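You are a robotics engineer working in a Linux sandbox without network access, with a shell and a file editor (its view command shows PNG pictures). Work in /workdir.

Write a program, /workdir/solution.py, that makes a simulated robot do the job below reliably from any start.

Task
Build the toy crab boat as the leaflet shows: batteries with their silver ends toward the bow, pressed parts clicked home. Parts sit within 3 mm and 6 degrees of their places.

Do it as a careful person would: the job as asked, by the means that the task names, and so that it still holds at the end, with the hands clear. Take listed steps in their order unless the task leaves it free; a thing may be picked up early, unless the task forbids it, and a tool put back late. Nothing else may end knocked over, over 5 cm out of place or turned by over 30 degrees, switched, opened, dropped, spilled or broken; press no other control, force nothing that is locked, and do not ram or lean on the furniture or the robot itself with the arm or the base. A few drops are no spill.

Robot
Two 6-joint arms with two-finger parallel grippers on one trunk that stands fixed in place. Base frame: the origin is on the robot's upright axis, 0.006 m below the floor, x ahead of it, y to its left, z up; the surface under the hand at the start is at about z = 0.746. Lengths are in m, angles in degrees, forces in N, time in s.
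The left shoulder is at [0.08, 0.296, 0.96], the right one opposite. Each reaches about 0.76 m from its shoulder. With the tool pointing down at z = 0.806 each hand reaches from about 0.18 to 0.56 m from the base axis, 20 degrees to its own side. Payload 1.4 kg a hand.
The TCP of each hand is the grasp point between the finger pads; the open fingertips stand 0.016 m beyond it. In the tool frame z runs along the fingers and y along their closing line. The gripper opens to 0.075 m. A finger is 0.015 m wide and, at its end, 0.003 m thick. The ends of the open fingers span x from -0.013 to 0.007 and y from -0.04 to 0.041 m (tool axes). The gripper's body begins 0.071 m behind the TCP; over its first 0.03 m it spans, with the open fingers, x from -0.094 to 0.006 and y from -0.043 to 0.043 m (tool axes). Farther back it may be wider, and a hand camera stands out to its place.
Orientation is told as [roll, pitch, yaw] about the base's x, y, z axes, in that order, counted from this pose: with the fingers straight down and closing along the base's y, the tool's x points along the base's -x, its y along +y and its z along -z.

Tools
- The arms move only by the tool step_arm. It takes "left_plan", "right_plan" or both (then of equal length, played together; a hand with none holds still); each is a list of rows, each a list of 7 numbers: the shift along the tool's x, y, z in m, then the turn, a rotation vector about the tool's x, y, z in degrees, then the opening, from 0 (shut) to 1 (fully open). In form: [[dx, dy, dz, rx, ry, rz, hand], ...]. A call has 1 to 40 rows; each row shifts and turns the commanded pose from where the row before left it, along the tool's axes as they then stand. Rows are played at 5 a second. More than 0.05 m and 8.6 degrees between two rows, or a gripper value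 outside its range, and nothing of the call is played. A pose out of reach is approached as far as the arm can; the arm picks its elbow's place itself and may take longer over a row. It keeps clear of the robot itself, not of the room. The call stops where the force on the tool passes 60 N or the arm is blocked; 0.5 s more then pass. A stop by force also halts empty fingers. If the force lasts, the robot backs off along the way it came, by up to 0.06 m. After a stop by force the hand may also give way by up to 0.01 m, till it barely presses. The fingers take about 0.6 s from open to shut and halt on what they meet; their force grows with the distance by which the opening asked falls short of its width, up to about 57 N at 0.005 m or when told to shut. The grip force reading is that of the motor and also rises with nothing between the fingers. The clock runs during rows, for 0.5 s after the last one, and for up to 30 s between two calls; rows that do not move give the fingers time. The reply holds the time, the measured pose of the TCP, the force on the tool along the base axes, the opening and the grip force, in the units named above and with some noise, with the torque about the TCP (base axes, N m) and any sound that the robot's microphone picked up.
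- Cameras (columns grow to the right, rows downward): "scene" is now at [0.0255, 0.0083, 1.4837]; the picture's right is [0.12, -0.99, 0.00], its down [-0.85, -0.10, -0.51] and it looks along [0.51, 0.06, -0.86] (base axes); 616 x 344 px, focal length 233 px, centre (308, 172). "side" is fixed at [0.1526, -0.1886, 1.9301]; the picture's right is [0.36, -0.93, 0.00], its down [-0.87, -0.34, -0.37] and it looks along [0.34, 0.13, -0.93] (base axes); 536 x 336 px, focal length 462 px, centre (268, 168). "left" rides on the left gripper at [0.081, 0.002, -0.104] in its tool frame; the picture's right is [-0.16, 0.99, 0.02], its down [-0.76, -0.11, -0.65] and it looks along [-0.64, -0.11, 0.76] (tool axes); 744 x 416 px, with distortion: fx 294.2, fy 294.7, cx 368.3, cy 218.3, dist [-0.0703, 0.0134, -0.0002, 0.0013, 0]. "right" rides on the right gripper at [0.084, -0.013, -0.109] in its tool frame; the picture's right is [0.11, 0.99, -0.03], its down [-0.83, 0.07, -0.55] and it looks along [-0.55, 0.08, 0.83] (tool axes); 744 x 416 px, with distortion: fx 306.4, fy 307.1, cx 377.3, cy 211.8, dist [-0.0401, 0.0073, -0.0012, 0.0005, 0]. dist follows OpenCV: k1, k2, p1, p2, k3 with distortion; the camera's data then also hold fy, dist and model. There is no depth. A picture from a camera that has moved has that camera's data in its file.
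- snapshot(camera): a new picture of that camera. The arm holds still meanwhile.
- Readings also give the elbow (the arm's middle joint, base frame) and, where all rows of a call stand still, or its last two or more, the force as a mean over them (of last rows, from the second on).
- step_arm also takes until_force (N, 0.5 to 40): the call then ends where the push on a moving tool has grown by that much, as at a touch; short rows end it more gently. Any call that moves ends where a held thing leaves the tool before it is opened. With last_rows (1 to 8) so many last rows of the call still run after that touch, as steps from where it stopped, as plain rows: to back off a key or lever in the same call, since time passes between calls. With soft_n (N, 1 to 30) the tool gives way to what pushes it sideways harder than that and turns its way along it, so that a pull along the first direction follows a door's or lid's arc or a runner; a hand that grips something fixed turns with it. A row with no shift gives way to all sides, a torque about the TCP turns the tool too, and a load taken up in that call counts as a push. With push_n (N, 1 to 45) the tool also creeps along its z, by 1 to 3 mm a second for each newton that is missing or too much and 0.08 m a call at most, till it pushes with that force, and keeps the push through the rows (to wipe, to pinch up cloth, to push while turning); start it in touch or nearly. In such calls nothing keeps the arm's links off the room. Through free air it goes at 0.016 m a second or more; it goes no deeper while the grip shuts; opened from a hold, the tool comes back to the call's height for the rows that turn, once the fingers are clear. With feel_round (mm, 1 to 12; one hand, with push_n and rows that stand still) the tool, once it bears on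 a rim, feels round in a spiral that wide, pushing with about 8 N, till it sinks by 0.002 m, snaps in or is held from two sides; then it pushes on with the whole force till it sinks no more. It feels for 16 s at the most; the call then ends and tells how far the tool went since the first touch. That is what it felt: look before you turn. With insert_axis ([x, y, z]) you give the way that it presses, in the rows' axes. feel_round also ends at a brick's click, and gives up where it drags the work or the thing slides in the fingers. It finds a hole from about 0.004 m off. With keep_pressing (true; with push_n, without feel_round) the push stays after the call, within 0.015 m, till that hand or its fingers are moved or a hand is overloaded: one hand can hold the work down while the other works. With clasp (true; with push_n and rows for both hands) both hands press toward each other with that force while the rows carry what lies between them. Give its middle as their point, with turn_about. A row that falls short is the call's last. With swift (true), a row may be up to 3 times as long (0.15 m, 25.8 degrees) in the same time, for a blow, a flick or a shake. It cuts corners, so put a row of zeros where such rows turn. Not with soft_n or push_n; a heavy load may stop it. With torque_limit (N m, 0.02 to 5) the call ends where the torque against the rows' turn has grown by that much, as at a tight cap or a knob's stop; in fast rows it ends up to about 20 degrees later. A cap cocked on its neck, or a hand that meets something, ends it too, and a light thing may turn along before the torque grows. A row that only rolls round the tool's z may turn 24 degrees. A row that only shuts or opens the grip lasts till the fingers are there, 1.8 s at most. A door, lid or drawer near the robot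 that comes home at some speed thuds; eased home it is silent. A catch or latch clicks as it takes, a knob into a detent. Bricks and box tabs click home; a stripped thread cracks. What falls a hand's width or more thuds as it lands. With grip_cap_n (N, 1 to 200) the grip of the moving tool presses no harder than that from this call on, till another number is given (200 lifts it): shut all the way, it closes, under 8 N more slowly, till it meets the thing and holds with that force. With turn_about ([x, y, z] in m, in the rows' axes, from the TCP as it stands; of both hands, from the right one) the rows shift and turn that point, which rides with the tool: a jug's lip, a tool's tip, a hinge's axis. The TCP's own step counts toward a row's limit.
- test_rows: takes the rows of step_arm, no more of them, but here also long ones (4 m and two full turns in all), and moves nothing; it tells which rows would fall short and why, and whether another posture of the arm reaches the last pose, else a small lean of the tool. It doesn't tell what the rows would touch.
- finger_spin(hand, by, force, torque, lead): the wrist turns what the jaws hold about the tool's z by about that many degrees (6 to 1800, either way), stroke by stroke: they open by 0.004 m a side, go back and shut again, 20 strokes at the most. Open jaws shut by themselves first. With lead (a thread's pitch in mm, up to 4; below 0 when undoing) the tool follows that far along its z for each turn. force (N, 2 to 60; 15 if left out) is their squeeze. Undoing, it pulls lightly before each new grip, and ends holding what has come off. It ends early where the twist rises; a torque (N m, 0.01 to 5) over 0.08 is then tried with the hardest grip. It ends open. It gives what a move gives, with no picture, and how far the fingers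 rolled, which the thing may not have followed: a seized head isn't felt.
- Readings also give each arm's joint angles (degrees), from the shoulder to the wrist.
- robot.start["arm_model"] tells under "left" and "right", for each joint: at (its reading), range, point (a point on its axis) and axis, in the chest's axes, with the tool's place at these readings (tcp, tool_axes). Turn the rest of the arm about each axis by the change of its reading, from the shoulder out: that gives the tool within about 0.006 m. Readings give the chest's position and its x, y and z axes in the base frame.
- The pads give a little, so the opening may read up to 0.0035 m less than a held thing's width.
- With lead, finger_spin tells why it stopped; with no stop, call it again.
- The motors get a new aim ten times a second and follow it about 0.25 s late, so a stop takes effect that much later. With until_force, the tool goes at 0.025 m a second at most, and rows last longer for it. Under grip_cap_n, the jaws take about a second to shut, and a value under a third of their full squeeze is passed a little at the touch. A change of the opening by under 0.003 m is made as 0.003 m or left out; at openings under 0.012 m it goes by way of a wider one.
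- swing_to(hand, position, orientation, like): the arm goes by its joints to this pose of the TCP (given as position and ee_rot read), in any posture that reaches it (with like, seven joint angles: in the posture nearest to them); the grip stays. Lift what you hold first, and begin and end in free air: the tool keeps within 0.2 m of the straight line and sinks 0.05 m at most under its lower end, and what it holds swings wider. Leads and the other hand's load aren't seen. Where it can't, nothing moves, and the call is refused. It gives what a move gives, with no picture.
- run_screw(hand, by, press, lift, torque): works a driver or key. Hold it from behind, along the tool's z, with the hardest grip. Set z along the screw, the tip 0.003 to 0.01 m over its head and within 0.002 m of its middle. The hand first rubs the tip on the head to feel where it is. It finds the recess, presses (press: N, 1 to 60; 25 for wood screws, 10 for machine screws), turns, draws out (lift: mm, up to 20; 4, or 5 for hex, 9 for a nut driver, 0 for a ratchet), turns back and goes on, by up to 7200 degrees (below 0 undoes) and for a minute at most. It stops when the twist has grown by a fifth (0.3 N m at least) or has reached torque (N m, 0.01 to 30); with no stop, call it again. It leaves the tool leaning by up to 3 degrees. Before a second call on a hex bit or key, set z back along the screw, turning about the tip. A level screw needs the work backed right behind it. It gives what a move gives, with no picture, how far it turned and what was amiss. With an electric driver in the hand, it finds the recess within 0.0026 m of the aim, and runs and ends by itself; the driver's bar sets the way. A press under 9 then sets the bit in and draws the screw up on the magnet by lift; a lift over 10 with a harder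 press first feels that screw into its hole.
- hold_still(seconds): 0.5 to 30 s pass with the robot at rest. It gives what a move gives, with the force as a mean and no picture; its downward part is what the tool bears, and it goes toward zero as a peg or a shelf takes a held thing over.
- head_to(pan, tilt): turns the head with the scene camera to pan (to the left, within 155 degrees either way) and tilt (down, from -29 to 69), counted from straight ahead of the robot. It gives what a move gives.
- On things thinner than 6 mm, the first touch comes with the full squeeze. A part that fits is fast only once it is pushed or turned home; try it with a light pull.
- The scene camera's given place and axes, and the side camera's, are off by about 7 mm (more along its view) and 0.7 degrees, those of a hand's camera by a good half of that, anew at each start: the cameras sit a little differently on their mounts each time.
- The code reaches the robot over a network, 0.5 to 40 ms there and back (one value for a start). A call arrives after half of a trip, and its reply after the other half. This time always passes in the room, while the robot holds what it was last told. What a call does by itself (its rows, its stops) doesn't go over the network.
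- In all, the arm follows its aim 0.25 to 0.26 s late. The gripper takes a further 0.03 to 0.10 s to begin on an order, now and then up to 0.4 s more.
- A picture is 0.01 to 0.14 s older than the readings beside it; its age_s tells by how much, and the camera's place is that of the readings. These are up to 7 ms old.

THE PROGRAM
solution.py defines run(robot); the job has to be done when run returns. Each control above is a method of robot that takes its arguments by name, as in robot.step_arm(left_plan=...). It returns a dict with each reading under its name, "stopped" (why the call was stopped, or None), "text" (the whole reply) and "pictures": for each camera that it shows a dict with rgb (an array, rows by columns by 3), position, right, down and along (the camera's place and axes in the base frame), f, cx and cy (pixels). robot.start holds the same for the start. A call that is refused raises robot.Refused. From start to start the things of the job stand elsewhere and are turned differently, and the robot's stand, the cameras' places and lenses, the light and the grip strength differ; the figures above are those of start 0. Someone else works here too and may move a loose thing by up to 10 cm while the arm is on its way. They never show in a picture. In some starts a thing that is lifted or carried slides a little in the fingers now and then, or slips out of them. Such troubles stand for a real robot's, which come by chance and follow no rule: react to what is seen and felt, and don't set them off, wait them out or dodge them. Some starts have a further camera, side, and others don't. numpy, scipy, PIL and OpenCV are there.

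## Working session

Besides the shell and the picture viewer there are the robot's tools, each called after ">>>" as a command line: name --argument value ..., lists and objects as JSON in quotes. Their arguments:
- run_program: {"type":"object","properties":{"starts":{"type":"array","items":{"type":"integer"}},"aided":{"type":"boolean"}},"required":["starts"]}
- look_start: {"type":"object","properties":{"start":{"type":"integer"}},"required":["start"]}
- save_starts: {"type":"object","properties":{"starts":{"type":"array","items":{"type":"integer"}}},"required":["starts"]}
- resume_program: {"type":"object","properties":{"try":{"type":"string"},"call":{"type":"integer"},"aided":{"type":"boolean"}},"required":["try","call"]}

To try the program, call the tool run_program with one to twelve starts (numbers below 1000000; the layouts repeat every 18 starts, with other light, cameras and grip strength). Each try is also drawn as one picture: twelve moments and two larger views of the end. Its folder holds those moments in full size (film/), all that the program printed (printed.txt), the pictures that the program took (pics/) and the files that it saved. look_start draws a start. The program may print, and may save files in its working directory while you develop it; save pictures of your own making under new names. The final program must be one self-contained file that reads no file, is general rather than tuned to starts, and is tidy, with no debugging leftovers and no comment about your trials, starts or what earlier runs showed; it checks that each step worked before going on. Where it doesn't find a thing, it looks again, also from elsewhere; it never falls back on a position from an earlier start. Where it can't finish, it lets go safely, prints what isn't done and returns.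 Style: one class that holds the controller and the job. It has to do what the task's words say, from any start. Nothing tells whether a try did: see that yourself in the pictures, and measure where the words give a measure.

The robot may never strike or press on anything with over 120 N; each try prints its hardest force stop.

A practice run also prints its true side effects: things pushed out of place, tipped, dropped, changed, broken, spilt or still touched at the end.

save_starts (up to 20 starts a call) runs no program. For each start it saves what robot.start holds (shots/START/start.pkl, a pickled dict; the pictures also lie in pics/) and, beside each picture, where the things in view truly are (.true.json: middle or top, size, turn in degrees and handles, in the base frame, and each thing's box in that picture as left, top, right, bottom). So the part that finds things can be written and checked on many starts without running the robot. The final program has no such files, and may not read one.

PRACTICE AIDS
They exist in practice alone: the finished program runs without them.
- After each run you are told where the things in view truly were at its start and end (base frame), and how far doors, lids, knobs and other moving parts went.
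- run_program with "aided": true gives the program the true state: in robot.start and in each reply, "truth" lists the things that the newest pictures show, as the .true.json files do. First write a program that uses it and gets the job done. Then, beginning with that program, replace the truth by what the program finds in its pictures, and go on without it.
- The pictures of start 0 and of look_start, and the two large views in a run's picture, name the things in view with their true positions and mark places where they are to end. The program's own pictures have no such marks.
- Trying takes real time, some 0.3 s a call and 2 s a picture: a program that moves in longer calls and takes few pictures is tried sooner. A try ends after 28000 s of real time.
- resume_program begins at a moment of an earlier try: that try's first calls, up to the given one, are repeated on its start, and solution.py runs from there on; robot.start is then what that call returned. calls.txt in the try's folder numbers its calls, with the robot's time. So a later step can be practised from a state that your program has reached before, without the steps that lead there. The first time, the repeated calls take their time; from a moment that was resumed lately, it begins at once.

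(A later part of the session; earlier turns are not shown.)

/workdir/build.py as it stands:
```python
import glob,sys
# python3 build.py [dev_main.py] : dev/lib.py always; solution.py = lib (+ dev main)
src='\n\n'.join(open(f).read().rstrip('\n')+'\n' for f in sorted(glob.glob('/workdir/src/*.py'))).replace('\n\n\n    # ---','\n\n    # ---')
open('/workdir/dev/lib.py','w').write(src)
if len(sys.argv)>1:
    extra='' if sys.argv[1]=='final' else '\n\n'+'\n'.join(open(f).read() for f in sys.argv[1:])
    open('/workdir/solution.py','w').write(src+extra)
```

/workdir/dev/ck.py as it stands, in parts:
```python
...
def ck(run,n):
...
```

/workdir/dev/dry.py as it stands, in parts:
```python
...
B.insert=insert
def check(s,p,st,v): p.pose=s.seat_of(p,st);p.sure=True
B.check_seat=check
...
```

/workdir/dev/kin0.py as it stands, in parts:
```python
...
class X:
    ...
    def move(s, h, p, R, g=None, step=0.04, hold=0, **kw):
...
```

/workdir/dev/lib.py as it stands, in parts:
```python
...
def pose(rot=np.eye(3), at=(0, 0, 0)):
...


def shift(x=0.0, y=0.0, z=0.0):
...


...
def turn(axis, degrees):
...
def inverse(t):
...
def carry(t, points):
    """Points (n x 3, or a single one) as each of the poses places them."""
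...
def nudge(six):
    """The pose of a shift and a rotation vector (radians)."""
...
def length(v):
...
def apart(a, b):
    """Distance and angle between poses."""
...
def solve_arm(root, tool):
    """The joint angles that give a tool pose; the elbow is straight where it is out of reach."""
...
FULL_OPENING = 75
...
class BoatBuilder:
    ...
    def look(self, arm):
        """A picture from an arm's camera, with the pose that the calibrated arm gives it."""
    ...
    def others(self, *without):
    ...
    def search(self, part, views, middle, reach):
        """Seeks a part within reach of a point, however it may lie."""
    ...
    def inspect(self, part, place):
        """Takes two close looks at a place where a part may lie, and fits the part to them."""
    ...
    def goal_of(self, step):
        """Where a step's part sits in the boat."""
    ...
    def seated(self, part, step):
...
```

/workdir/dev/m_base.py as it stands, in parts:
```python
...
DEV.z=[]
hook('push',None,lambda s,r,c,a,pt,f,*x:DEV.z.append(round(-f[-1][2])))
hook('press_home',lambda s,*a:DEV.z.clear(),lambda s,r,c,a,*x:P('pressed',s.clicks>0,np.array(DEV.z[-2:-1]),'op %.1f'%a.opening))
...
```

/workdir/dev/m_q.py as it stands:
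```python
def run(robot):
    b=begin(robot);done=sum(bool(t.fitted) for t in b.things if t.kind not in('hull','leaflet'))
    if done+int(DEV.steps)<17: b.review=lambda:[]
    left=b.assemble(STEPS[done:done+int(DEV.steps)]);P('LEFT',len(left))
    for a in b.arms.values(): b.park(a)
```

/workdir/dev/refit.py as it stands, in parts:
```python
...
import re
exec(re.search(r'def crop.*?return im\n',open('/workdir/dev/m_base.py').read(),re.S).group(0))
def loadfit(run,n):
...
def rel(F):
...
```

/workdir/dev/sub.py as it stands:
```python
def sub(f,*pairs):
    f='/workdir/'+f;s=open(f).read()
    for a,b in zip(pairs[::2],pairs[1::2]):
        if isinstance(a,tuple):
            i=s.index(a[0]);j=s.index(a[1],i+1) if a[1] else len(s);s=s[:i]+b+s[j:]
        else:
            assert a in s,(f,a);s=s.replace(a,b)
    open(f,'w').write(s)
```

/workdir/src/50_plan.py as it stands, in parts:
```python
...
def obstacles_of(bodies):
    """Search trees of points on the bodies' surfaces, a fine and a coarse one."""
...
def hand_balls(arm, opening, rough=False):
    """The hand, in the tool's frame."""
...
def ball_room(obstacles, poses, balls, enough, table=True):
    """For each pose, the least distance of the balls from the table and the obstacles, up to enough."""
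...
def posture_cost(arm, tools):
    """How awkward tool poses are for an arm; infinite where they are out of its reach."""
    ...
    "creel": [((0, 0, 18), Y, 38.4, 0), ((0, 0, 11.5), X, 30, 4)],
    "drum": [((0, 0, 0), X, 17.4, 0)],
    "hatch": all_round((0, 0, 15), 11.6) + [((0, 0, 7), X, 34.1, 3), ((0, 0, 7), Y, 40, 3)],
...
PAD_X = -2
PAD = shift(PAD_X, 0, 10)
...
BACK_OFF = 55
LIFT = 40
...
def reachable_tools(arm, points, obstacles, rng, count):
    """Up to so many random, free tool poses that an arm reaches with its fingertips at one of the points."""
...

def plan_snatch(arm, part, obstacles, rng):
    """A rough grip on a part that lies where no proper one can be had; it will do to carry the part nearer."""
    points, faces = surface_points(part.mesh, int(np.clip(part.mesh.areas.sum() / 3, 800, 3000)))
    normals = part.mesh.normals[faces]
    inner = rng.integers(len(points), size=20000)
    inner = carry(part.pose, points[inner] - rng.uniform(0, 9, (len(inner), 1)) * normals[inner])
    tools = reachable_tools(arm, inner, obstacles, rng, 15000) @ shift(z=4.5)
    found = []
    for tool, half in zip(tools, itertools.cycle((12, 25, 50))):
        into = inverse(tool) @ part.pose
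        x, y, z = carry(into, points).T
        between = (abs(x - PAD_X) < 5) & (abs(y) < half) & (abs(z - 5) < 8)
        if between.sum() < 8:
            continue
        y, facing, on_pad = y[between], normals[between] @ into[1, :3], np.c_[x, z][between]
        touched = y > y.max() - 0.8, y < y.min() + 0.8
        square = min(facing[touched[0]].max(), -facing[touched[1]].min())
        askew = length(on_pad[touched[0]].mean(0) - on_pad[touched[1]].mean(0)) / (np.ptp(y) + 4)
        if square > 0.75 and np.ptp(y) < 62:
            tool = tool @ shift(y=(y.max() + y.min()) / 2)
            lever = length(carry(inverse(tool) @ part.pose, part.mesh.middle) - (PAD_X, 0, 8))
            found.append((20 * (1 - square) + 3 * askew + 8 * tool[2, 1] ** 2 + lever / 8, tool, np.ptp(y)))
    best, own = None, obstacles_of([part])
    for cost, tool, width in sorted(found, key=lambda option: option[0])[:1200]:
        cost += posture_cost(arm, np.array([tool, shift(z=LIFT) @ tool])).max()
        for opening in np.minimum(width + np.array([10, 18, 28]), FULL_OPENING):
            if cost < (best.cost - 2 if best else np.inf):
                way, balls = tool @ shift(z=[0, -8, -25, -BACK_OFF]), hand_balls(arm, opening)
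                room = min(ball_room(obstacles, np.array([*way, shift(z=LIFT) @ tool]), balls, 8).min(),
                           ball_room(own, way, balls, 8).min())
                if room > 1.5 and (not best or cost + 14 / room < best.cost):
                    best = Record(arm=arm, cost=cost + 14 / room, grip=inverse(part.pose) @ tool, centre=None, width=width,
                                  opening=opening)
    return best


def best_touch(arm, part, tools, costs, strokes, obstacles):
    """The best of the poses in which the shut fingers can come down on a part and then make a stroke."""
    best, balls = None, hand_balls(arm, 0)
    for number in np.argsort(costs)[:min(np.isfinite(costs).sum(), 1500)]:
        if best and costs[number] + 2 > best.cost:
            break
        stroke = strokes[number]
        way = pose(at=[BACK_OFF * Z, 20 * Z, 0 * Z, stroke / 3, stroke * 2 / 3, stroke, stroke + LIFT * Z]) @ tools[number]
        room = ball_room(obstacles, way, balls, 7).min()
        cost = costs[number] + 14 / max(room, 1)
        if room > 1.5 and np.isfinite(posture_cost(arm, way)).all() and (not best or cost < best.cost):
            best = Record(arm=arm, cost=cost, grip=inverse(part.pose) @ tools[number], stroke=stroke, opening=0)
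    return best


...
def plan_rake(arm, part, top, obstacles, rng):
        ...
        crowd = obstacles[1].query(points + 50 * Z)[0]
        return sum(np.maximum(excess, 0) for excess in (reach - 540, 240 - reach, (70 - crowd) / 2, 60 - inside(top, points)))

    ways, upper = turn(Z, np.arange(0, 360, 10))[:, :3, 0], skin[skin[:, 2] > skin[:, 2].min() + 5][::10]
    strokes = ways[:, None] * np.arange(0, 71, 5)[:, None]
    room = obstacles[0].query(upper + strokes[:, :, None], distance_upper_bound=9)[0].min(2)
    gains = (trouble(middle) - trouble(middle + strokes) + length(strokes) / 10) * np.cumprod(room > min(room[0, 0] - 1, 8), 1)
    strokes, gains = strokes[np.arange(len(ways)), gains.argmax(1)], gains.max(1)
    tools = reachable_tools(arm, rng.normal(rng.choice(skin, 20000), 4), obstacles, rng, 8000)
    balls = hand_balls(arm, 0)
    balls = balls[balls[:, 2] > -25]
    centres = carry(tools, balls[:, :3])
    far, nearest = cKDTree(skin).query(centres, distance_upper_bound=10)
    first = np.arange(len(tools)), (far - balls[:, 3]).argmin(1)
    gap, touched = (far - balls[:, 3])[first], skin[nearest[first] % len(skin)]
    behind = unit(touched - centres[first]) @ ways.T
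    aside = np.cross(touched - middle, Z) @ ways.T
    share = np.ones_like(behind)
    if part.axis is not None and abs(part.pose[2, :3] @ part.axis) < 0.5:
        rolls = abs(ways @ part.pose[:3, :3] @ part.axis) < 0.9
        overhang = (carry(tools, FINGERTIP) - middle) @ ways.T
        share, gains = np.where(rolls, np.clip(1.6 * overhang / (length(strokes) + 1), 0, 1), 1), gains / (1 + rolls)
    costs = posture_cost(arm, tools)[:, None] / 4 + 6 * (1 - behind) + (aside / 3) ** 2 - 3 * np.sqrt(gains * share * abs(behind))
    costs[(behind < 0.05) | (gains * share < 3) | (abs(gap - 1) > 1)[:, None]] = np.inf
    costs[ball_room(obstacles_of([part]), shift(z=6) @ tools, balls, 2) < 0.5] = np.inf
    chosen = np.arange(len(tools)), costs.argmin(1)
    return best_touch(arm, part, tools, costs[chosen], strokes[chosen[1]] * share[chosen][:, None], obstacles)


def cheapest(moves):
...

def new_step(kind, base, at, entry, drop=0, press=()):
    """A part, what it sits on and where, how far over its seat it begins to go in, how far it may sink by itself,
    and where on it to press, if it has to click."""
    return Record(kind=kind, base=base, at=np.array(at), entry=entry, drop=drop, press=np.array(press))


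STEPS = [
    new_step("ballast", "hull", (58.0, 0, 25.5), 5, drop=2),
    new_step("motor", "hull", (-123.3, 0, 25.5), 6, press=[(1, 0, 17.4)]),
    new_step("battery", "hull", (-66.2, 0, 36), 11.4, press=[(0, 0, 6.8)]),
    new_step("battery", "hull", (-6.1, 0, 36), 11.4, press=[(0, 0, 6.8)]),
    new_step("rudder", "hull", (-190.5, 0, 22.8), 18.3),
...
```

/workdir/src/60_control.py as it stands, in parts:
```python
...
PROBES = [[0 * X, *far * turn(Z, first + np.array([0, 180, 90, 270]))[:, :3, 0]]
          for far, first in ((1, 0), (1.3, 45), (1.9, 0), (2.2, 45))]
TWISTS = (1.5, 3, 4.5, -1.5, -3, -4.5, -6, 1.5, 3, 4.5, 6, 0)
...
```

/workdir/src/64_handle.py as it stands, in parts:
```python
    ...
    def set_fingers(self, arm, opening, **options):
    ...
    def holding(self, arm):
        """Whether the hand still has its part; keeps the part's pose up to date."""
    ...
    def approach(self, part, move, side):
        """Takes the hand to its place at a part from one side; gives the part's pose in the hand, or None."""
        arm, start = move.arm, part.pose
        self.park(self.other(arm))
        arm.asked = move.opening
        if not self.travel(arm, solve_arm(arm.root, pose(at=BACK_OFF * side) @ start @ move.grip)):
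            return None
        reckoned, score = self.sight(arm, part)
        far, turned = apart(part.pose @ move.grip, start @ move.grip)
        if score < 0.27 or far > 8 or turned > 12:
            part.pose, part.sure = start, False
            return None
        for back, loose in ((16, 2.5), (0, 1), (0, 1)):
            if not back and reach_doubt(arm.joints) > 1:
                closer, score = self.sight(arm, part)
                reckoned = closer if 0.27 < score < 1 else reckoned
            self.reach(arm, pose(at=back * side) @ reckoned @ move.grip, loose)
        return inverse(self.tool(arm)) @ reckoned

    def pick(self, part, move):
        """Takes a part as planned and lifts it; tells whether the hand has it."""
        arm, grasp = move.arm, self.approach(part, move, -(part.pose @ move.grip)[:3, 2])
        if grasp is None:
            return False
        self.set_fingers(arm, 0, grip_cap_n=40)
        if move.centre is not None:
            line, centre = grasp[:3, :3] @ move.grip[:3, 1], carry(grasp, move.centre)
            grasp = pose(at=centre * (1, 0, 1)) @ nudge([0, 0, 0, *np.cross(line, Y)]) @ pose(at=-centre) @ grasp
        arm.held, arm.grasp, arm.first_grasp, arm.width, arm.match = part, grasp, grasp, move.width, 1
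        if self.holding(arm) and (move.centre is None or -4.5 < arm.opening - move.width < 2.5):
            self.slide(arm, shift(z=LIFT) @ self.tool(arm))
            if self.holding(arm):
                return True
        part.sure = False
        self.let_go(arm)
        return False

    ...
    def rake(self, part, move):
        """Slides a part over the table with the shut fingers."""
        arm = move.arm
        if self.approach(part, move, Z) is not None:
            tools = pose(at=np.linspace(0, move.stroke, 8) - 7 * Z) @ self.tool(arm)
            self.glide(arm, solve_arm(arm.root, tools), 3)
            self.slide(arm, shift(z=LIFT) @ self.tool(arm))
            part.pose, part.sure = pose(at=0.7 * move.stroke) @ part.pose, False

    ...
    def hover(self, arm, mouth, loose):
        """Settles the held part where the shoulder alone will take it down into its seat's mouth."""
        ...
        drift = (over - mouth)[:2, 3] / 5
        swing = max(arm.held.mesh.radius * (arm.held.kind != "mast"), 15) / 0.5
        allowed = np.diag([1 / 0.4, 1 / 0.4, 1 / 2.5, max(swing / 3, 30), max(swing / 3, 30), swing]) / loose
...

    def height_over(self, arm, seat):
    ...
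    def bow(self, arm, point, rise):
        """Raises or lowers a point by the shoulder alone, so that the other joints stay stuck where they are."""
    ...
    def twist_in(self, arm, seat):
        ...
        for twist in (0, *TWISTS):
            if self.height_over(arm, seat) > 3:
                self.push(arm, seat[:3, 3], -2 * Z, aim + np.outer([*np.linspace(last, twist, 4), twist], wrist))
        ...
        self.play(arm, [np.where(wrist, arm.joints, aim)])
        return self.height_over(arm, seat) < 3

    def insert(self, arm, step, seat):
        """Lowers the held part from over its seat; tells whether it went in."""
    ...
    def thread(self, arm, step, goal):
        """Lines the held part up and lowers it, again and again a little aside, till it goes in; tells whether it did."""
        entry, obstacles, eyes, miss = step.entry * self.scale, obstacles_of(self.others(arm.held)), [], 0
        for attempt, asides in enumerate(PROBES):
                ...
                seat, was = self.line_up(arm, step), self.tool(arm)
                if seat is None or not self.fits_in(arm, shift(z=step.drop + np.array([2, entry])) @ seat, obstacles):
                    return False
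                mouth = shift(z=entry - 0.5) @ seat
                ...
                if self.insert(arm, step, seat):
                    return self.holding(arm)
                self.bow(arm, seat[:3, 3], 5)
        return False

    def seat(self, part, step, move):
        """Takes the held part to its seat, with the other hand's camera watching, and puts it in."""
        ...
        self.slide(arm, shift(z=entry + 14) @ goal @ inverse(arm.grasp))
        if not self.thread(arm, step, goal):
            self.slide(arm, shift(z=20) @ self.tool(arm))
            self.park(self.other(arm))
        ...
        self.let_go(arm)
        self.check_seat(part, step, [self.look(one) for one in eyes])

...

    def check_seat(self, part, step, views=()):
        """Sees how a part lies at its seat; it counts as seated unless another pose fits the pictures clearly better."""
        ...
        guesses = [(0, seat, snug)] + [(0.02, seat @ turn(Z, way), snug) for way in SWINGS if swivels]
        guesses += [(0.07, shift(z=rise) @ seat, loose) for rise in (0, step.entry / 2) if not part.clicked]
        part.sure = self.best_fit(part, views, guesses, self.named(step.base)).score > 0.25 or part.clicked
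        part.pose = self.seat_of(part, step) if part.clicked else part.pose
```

View /workdir/dev/v.png

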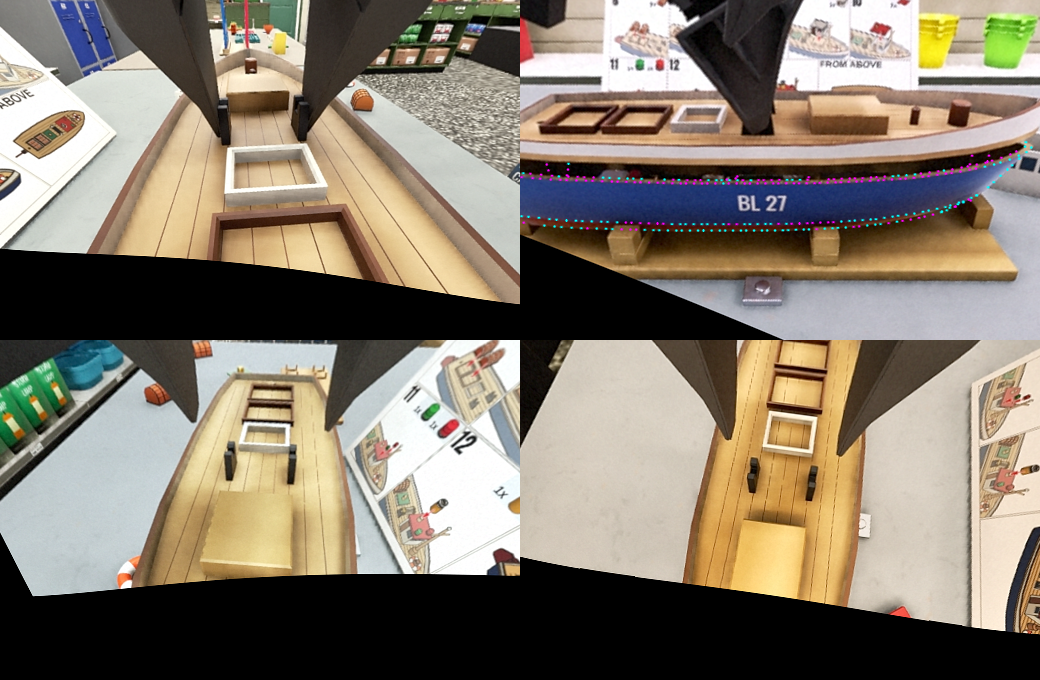

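```bash
cd /workdir; cat > /tmp/e4.py <<'EOF'
import sys;sys.path.insert(0,'/workdir/dev')
from sub import sub
sub('dev/m_base.py','round(-f[-1][2])','round(-np.ravel(f)[-1])')
sub('src/50_plan.py','"drum": [((0, 0, 0), X, 17.4, 0)],','"drum": [((0, 0, 0), X, 17.4, 0), ((0, 0, 0), Y, 52, 3)],',
'(abs(gap - 1) > 1)[:, None]] = np.inf','(abs(gap[:, None] - 1 - 3 * behind) > 1.3)] = np.inf',
'cKDTree(skin).query(centres, distance_upper_bound=10)','cKDTree(skin).query(centres, distance_upper_bound=12)',
'rng.normal(rng.choice(skin, 20000), 4)','rng.normal(rng.choice(skin, 20000), 5)',
'def new_step(','''def cocked(part, height):
    """The four ways in which a part can lie in its seat with one side still on a rim of this height."""
    along, across = np.degrees(np.minimum(height / np.ptp(part.mesh.corners, axis=0)[:2], 0.25))
    tilts = np.vstack([turn(Y, [-along, along]), turn(X, [across, -across])])
    return shift([1, -1, 0, 0], [0, 0, 1, -1], height / 2) @ tilts


def new_step(''')
sub('src/60_control.py','((1, 0), (1.3, 45), (1.9, 0), (2.2, 45))','((0.7, 0), (1, 45), (1.4, 0), (1.9, 45))')
sub('src/64_handle.py','((16, 2.5), (0, 1), (0, 1))','((16, 2.5 if move.opening else 1.2), (0, 1), (0, 1))',
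'''        self.set_fingers(arm, 0, grip_cap_n=40)
''','''        for squeeze in (7, 40):
            self.set_fingers(arm, 0, grip_cap_n=squeeze)
''','0.7 * move.stroke','0.3 * move.stroke',
'if self.height_over(arm, seat) > 3:','if self.height_over(arm, seat) > 2.5:','return self.height_over(arm, seat) < 3\n','return self.height_over(arm, seat) < 3.4\n',
'swing = max(arm.held.mesh.radius * (arm.held.kind != "mast"), 15) / 0.5','swing = np.clip(arm.held.mesh.radius * (arm.held.kind != "mast"), 15, 120) / 0.5',
'''        guesses += [(0.07, shift(z=rise) @ seat, loose) for rise in (0, step.entry / 2) if not part.clicked]
''','''        if not part.clicked:
            goal = self.goal_of(step)
            guesses += [(0.07, shift(z=rise) @ seat, loose) for rise in (0, step.entry / 2)]
            guesses += [(0.03, place @ inverse(goal) @ seat, 4 * snug) for place in goal @ cocked(part, step.entry)]
''')
EOF
python3 /tmp/e4.py; python3 build.py; cat > dev/t7.py <<'EOF'
from refit import *
B=BoatBuilder;B.close_views=lambda s,p,v:v
f=B.refit;S=[]
def g(s,*a,**k): r=f(s,*a,**k);S.append(int(100*r.scores[0]));return r
B.refit=g;B.see_boat=lambda *a:None
for run in sys.argv[1:]:
    out=[]
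    for l in open(f'/workdir/runs/{run}/log.txt'):
        w=l.split()
        if len(w)>3 and w[3]=='misfit' and re.search('[1-9]',l.split('misfit')[1]):
            F=loadfit(run,w[0]);b=F.b;b.clicks=0;S.clear();p=F.part
            st=min((s for s in STEPS if s.kind==p.kind),key=lambda s:apart(b.goal_of(s),p.pose)[0])
            b.check_seat(p,st,F.views);ok=b.seated(p,st)
            out.append('%s%s %d/%+d/%+d%s'%(w[0],p.kind[:4],S[0],max(S[-6:-4])-S[0],max(S[-4:])-S[0],'' if ok else ' BAD%s'%rel(F).round().astype(int)))
    print(run,'; '.join(out),flush=True)
EOF
cd dev; (python3 t7.py 040_start27 040_start29 034_start18 033_start2 > /tmp/a.txt 2>&1 & python3 t7.py 034_start34 034_start20 033_start14 033_start16 >/tmp/b.txt 2>&1; wait; cat /tmp/a.txt /tmp/b.txt | sed -E 's/ +/ /g' | cut -c1-900)
```

```text
040_start27 136ball 73/+1/-1; 314moto 33/+24/+25 BAD[ 3 0 3 0 -10 -1]; 360moto 38/+10/+9 BAD[ 2 0 3 -1 -9 0]; 660rudd 58/+2/-31; 786cree 71/-2/-4; 826cree 59/+4/+5 BAD[ 3 0 3 0 -11 0]; 946hatc 59/+0/-4; 991ring 74/-1/-31; 1063mast 68/+2/-29 BAD[0 0 0 0 0 5]; 1085mast 67/-1/-36; 1131whee 64/+0/-26; 1363stac 56/+1/-33; 1371rudd 54/+0/-27; 1379mast 65/+0/-48
040_start29 103ball 58/+1/+0; 309rudd 65/+5/-39; 407cree 56/-5/-9; 615cree 67/-6/-4; 802drum 56/-2/-16; 834hatc 51/+5/-4; 865ring 63/-1/-24; 909mast 77/-1/-34; 970whee 76/+0/-38; 1132stac 51/+0/-19; 1140rudd 55/-1/-37; 1146mast 59/+0/-42
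034_start18 176ball 54/+5/-1; 248moto 51/+4/-3; 455rudd 53/+3/-11; 685deck 51/+18/+18 BAD[ 0 1 5 -1 -1 0]; 803cree 62/+2/+1; 1301cree 58/-1/-1; 1357drum 61/+0/-20; 1429hatc 60/+0/-5; 1505ring 57/-1/-25; 1567mast 70/+0/-52 BAD[0 0 1 0 0 7]; 1600mast 74/-1/-42; 1812whee 65/+1/-32
033_start2 49ball 55/+0/-1; 241rudd 63/+1/-35; 335cree 64/+0/+1; 383cree 62/-1/+3; 431drum 66/+2/-22; 449drum 59/+4/+1; 486hatc 51/-1/-2; 507hatc 48/+3/-2; 549ring 64/-1/-29; 580mast 81/-1/-59; 661whee 57/+3/-11; 688whee 71/+1/-22
034_start34 135ball 66/+0/-2; 202moto 22/+17/+17 BAD[ 3 0 3 -1 -9 1]; 527rudd 57/+1/-33; 791deck 51/+22/+7 BAD[ 0 -3 5 1 -1 -1]; 893deck 74/+2/+2; 915deck 58/+13/+13 BAD[ 1 -1 4 1 -1 0]; 942deck 68/+2/+2; 961deck 60/+11/+11 BAD[ 1 -1 5 1 -1 0]; 981deck 68/+1/+1 BAD[-2 0 2 2 0 0]; 1007deck 69/+1/+1 BAD[0 1 2 1 0 0]; 1026deck 62/+10/+9 BAD[ 2 -2 5 2 0 0]; 1048deck 56/+16/+17 BAD[ 0 -1 5 1 0 0]; 1075deck 68/+1/+1 BAD[-1 1 2 1 0 0]; 1094deck 43/+3/+4 BAD[-2 2 4 1 1 0]; 1631deck 68/+0/+1; 1795cree 62/+1/+2; 1882cree 70/+1/+1; 1939drum 58/+0/-19; 2012hatc 56/-3/-5; 2042ring 62/+1/-28; 2092mast 64/+1/-33; 2121whee 65/+1/-26
034_start20 137ball 63/+1/+1; 393rudd 54/+3/-27; 535cree 67/+1/+0; 606cree 65/-1/+3; 665drum 66/-1/-25; 698hatc 54/+2/-3; 747ring 56/+0/-34
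033_start14 31ball 55/-1/-1; 80moto 49/+3/+2; 276rudd 24/+0/-10 BAD[ 0 1 0 1 0 34]; 336rudd 51/+2/-18; 632cree 60/+0/-3; 785cree 59/+0/-1; 866drum 51/+1/-16; 892drum 50/+3/-3; 955hatc 64/+0/-5; 970hatc 52/+2/-3; 1008ring 61/+0/-35; 1069mast 70/+0/-32; 1105mast 68/+1/-28 BAD[ 0 0 0 0 0 -10]; 1140mast 74/+0/-39; 1212whee 61/+0/-27; 1234whee 79/+4/-32; 1612red 36/+22/+10 BAD[-1 4 1 0 -6 0]; 1751stac 58/+0/-23; 1769stac 40/+0/-7
033_start16 55ball 46/+5/+0; 133moto 48/+7/-6; 326rudd 59/+2/-31; 470deck 65/+2/+2; 491deck 61/+3/+3; 507deck 29/-1/+1 BAD[ 0 3 0 0 -1 -1]; 532deck 63/+4/+4 BAD[ 1 1 4 -1 -2 0]; 558deck 60/+4/+4 BAD[ 0 1 4 0 -1 0]; 575deck 35/-3/+10 BAD[ 0 -1 4 2 -2 0]; 717deck 68/+0/+0; 792cree 76/+2/+1; 843cree 67/+1/-3; 883drum 53/-1/-12; 904drum 56/+5/-9; 951hatc 55/+5/-7; 974hatc 62/+1/-8; 1012ring 69/-1/-28; 1052mast 36/+4/-11 BAD[0 1 0 1 0 4]; 1320mast 46/+0/-24 BAD[ 0 -1 0 1 1 -59]; 1412mast 72/+0/-44 BAD[ 0 -1 1 0 0 5]; 1459mast 71/+0/-37 BAD[0 0 1 0 0 7]; 1494mast 65/+0/-35; 1630whee 18/+43/+11 BAD[-3 -1 5 0 6 -1]; 2019whee 57/+3/-8; 2035whee 68/+5/-15; 2281gree 50/+10/-7 BAD[ 0 0 4 -3 -1 0]
```

```bash
cd /workdir; cat > /tmp/e5.py <<'EOF'
import sys;sys.path.insert(0,'/workdir/dev')
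from sub import sub
sub('src/64_handle.py','''till it goes in; tells whether it did."""
        entry, obstacles, eyes, miss''','''till it goes in.

        Gives how high over its seat it has come to rest, or None."""
        entry, obstacles, eyes, miss''',
'''@ seat, obstacles):
                    return False''','''@ seat, obstacles):
                    return None''',
'''                    return self.holding(arm)
                self.bow(arm, seat[:3, 3], 5)
        return False''','''                    return self.height_over(arm, seat) if self.holding(arm) else None
                self.bow(arm, seat[:3, 3], 5)
        return None''',
'''        if not self.thread(arm, step, goal):
''','''        height = self.thread(arm, step, goal)
        if height is None:
''',
'self.check_seat(part, step, [self.look(one) for one in eyes])','self.check_seat(part, step, [self.look(one) for one in eyes], height > step.drop + 0.5)',
'def check_seat(self, part, step, views=()):','def check_seat(self, part, step, views=(), felt_high=False):',
'''            guesses += [(0.03, place @ inverse(goal) @ seat, 4 * snug) for place in goal @ cocked(part, step.entry)]
''','''            guesses += [(-0.02 if felt_high else 0.02, place @ inverse(goal) @ seat, 4 * snug)
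                        for place in goal @ cocked(part, step.entry)]
''')
sub('dev/dry.py','def check(s,p,st,v):','def check(s,p,st,*v):')
EOF
python3 /tmp/e5.py; python3 build.py dev/m_base.py dev/m_q.py; cd dev; (timeout 400 python3 dry.py 9 11 > /tmp/d1.txt 2>&1 & timeout 400 python3 dry.py 5 > /tmp/d2.txt 2>&1; wait; cat /tmp/d1.txt /tmp/d2.txt | cut -c1-520 | tail -30)
```

```text
9 |ball:l12 r12 |moto:mast.l5S RAKE(moto l c-14 t59 [-12.  69.]) l22S l14 |batt:l20 l16 |rudd:l14 l28 l8 |G:|drum:l8S r13 |red :r14 l23 |gree:r24 t159
11 |batt:r24S r13 |rudd:l8 r9 |G:|cree:l9 r9 |cree:r17 r10 |drum:RAKE(drum l c-15 t65 [-45.  54.]) RAKE(drum l c-16 t60 [-45.  54.]) l14S r10 |whee:l7 r9 |red :r28 |gree:r26 t94
5 |ball:RAKE(ball l c0 t53 [ 0. 50.]) RAKE(ball r c-0 t52 [ 12. -69.]) RAKE(ball r c-3 t51 [ -0. -70.]) RAKE(ball r c-4 t42 [ -0. -55.]) RAKE(ball r c-5 t39 [ 12. -69.]) r13S r11 |moto:l20 |batt:l9S l26 |batt:l21 l14 r22 |G:gree.r4S drum.l22 whee.r14 |cree:l23 |red :r13 r23 |gree:r16 r23 NOSWIVELrudder-35 t280
```

```bash
cd /workdir; cat > /tmp/e6.py <<'EOF'
import sys;sys.path.insert(0,'/workdir/dev')
from sub import sub
sub('src/50_plan.py','def plan_snatch(','''def pinch(points, facing, half):
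    """How the pads would close, from half an opening, on points in the tool's frame that face so far along y.

    Gives a cost, which is 10 if they can't hold them, and the middle and the width of what they hold."""
    x, y, z = points.T
    between = (abs(x - PAD_X) < 5) & (abs(y) < half) & (abs(z - 6) < 9)
    if between.sum() < 8:
        return 10, 0, 0
    y, facing, on_pad = y[between], facing[between], points[between, ::2]
    touched = y > y.max() - 0.8, y < y.min() + 0.8
    square = min(facing[touched[0]].max(), -facing[touched[1]].min())
    askew = length(on_pad[touched[0]].mean(0) - on_pad[touched[1]].mean(0)) / (np.ptp(y) + 4)
    return min(20 * (1 - square) + 8 * askew, 10), (y.max() + y.min()) / 2, np.ptp(y)


def plan_snatch(''',
('''        x, y, z = carry(into, points).T''','''        cost += posture_cost(arm, np.array([tool, shift(z=LIFT) @ tool])).max()'''),
'''        near, facing = carry(into, points), normals @ into[1, :3]
        cost, middle, width = pinch(near, facing, half)
        if cost < 6 and width < 62:
            missed = np.array([pinch(near + 3 * way - middle * Y, facing, width / 2 + 9) for way in (X, -X, Z, -Z)])
            lever = length(carry(into, part.mesh.middle) - (PAD_X, middle, 8))
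            cost += missed[:, 0].sum() / 2 + np.minimum(abs(missed[:, 2] - width), 8).sum() / 4
            found.append((cost + 8 * tool[2, 1] ** 2 + lever / 8, tool @ shift(y=middle), width))
    best, own = None, obstacles_of([part])
    for cost, tool, width in sorted(found, key=lambda option: option[0])[:1200]:
''')
EOF
python3 /tmp/e6.py; python3 build.py dev/m_base.py dev/m_q.py; cd dev; cat > t8.py <<'EOF'
from ck import *
for run,n,k in (('040_start27',826,'drum'),('040_start29',730,'drum'),('040_start29',703,'drum'),('040_start27',240,'motor'),('040_start29',178,'battery')):
    b=ck(run,n);p=[t for t in b.things if t.kind==k and not t.fitted][0];o=obstacles_of(b.others(p)+[b.trunk])
    for i in range(2):
        t=time.time();m=cheapest(plan_snatch(a,p,o,b.rng) for a in b.arms.values())
        print(k,n,m and 'c%.1f w%.0f op%.0f'%(m.cost,m.width,m.opening),m and (m.grip[:3,1],carry(inverse(m.grip),p.mesh.middle),solve_arm(m.arm.root,p.pose@m.grip).round()),'%.0fs'%(time.time()-t))
EOF
python3 t8.py | sed 's/array//g;s/  */ /g'
```

```text
drum 826 c18.6 w18 op28 (([-0.7, -0. , -0.7]), ([-10.9, -0.1, 15.5]), ([ 9., 78., 45., 14., 8., 102.])) 7s
drum 826 c17.2 w47 op57 (([ 0.2, 1. , -0.2]), ([-2.4, -2.7, 14.6]), ([11., 82., 36., 11., -6., 8.])) 7s
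drum 730 None None 12s
drum 730 None None 13s
drum 703 c24.4 w17 op27 (([ 0.5, -0. , -0.9]), ([-2.8, 0.2, 17.7]), ([-19., 86., 30., 16., 17., 73.])) 8s
drum 703 c18.3 w16 op26 (([ 0.5, -0.1, -0.9]), ([ 0. , 0.2, 17.5]), ([-20., 83., 38., 8., 20., 72.])) 8s
motor 240 None None 7s
motor 240 c28.6 w32 op60 (([-1. , -0. , -0.2]), ([-3.1, 6.3, 20.4]), ([ -8., 83., 32., 14., -14., 4.])) 7s
battery 178 None None 8s
battery 178 None None 8s
```

```bash
cd /workdir; cat > /tmp/e7.py <<'EOF'
import sys;sys.path.insert(0,'/workdir/dev')
from sub import sub
sub('src/50_plan.py',('''    tools = reachable_tools(arm, inner, obstacles, rng, 15000)''','''def best_touch('''),
'''    tools = reachable_tools(arm, inner, obstacles, rng, 15000) @ shift(z=4.5)
    own, found = obstacles_of([part]), []
    for _ in range(4):
        for tool, half in zip(tools, itertools.cycle((12, 25, 50))):
            into = inverse(tool) @ part.pose
            near, facing = carry(into, points), normals @ into[1, :3]
            cost, middle, width = pinch(near, facing, half)
            if cost < 9 and width < 62:
                missed = np.array([pinch(near + 3 * way - middle * Y, facing, width / 2 + 9) for way in (X, -X, Z, -Z)])
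                cost += missed[:, 0].sum() / 2 + np.minimum(abs(missed[:, 2] - width), 8).sum() / 4 + 8 * tool[2, 1] ** 2
                cost += length(carry(into, part.mesh.middle) - (PAD_X, middle, 8)) / 8
                found.append(Record(arm=arm, cost=cost, tool=tool @ shift(y=middle), centre=None, width=width, opening=None))
        for move in sorted(found, key=lambda move: move.cost)[:400]:
            if move.opening is None:
                way = np.array([*move.tool @ shift(z=[0, -8, -25, -BACK_OFF]), shift(z=LIFT) @ move.tool])
                room, move.opening = max((min(ball_room(obstacles, way, hand_balls(arm, opening), 8).min(),
                                              ball_room(own, way[:-1], hand_balls(arm, opening), 8).min()), opening)
                                         for opening in np.minimum(move.width + np.array([10, 18, 28]), FULL_OPENING))
                move.cost += posture_cost(arm, way).max() + 14 / max(room, 0.5) + 50 * (room < 1.5)
                move.grip = inverse(part.pose) @ move.tool
        found = sorted((move for move in found if move.opening and np.isfinite(move.cost)), key=lambda move: move.cost)[:30]
        if not found:
            return None
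        tools = rng.choice([move.tool for move in found], 4000) @ PAD
        tools = tools @ nudge(rng.normal(size=(len(tools), 6)) * (2, 1, 2, 0.06, 0.06, 0.12)) @ inverse(PAD)
        tools = tools[np.isfinite(posture_cost(arm, tools))]
        tools = tools[ball_room(obstacles, tools, hand_balls(arm, 0, True), 1) > 0][:1500]
    return found[0] if found[0].cost < 50 else None


''')
EOF
python3 /tmp/e7.py; python3 build.py dev/m_base.py dev/m_q.py; cd dev; sed -i 's/p=\[t for t in b.things if t.kind==k and not t.fitted\]\[0\]/p=max([t for t in b.things if t.kind==k and not t.fitted],key=lambda t:t.pose[0,3])/' t8.py; python3 t8.py | sed 's/array//g;s/  */ /g'
```

```text
drum 826 c14.2 w47 op75 (([ 0.2, 1. , -0.1]), ([-3.5, -3. , 15.8]), ([ 9., 81., 36., 12., -1., 5.])) 10s
drum 826 c12.0 w47 op75 (([ 0.3, 1. , -0.1]), ([-1.6, -2.8, 15.6]), ([10., 80., 39., 9., -2., 3.])) 10s
drum 730 c35.0 w14 op24 (([0.3, 0.3, 0.9]), ([18.5, 1.5, 23.4]), ([ 28., 93., 33., -13., -13., -92.])) 19s
drum 730 c35.7 w14 op24 (([0.2, 0.3, 0.9]), ([17.1, 3. , 24.5]), ([ 28., 92., 35., -17., -13., -84.])) 19s
drum 703 c17.5 w16 op26 (([ 0.4, -0. , -0.9]), ([ 2.1, 0.1, 15. ]), ([-21., 81., 44., 0., 23., 75.])) 15s
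drum 703 c17.7 w16 op26 (([ 0.4, -0. , -0.9]), ([ 0.7, 0.1, 15.9]), ([-21., 82., 42., 3., 23., 74.])) 15s
motor 240 c13.1 w31 op49 (([-1., 0., 0.]), ([-3.4, 6.3, 24.3]), ([-10., 79., 39., 11., -7., -4.])) 12s
motor 240 c13.4 w31 op41 (([-1. , 0. , 0.1]), ([-5. , 6.2, 22.9]), ([-11., 80., 36., 14., -5., -7.])) 12s
battery 178 None None 11s
battery 178 None None 10s
```

```bash
cd /workdir/dev; ./l1 040_start29 178 210 | cut -c1-140 | head -12; cat > t9.py <<'EOF'
from ck import *
import lib,inspect
src=inspect.getsource(plan_snatch).replace('''        found = sorted((move for''','''        F=[m for m in found if m.opening];print(arm.hand,len(tools),len(found),np.sort([m.cost for m in F])[:6],sum(np.isfinite(m.cost) for m in F))
        found = sorted((move for''')
exec(src)
for run,n,k,h in (('040_start29',730,'drum','left'),('040_start29',178,'battery','right')):
    b=ck(run,n);p=max([t for t in b.things if t.kind==k and not t.fitted],key=lambda t:t.pose[0,3]);o=obstacles_of(b.others(p)+[b.trunk]);print(p.pose[:3,3])
    plan_snatch(b.arms[h],p,o,b.rng)
EOF
python3 t9.py
```

```text
178 refit [55 73] [90 443] mv [0 0.2 0.1] 0.3 c [-0 -0.3 -0.3] [-0 -0.3 -0.1]
178 misfit [0 0 0 0 0 0]
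178 ===== battery True
178 ===== battery
178 pick battery [724.3 -138.3 6.5] up[-0 0 1] hd-106 right c13 w15 S op25 tilt 54>54 to[434.2 -25.2 6.6]
181 refit [56] [30] mv [-1.5 0.7 -0.4] 1.6 c
188 settle 5 2.3
193 settle 5 1.5
195 picked True op 11.5 33.2
198 refit [16] [100] mv [0.4 -0.3 -1.6] 1.1 c
198 slid True 22 [3.1 4.6]
210 search 14 2 0.57
[732.3  72.9  10.7]
left 15000 13422 [84.9 85.1 85.2 85.2 85.2 85.2] 341
left 1500 1516 [84.7 84.7 84.8 84.9 84.9 84.9] 427
left 1500 1521 [84.7 84.7 84.7 84.8 84.8 84.8] 430
left 1500 1527 [84.6 84.7 84.7 84.7 84.7 84.8] 428
[ 724.3 -138.3    6.5]
right 15000 11558 [82.4 82.7 83.2 83.3 83.3 83.3] 309
right 701 550 [82.4 82.7 83.2 83.3 83.3 83.3] 415
right 945 798 [82.4 82.7 83.1 83.2 83.2 83.2] 417
right 803 753 [82.4 82.7 83.1 83.1 83.2 83.2] 422
```

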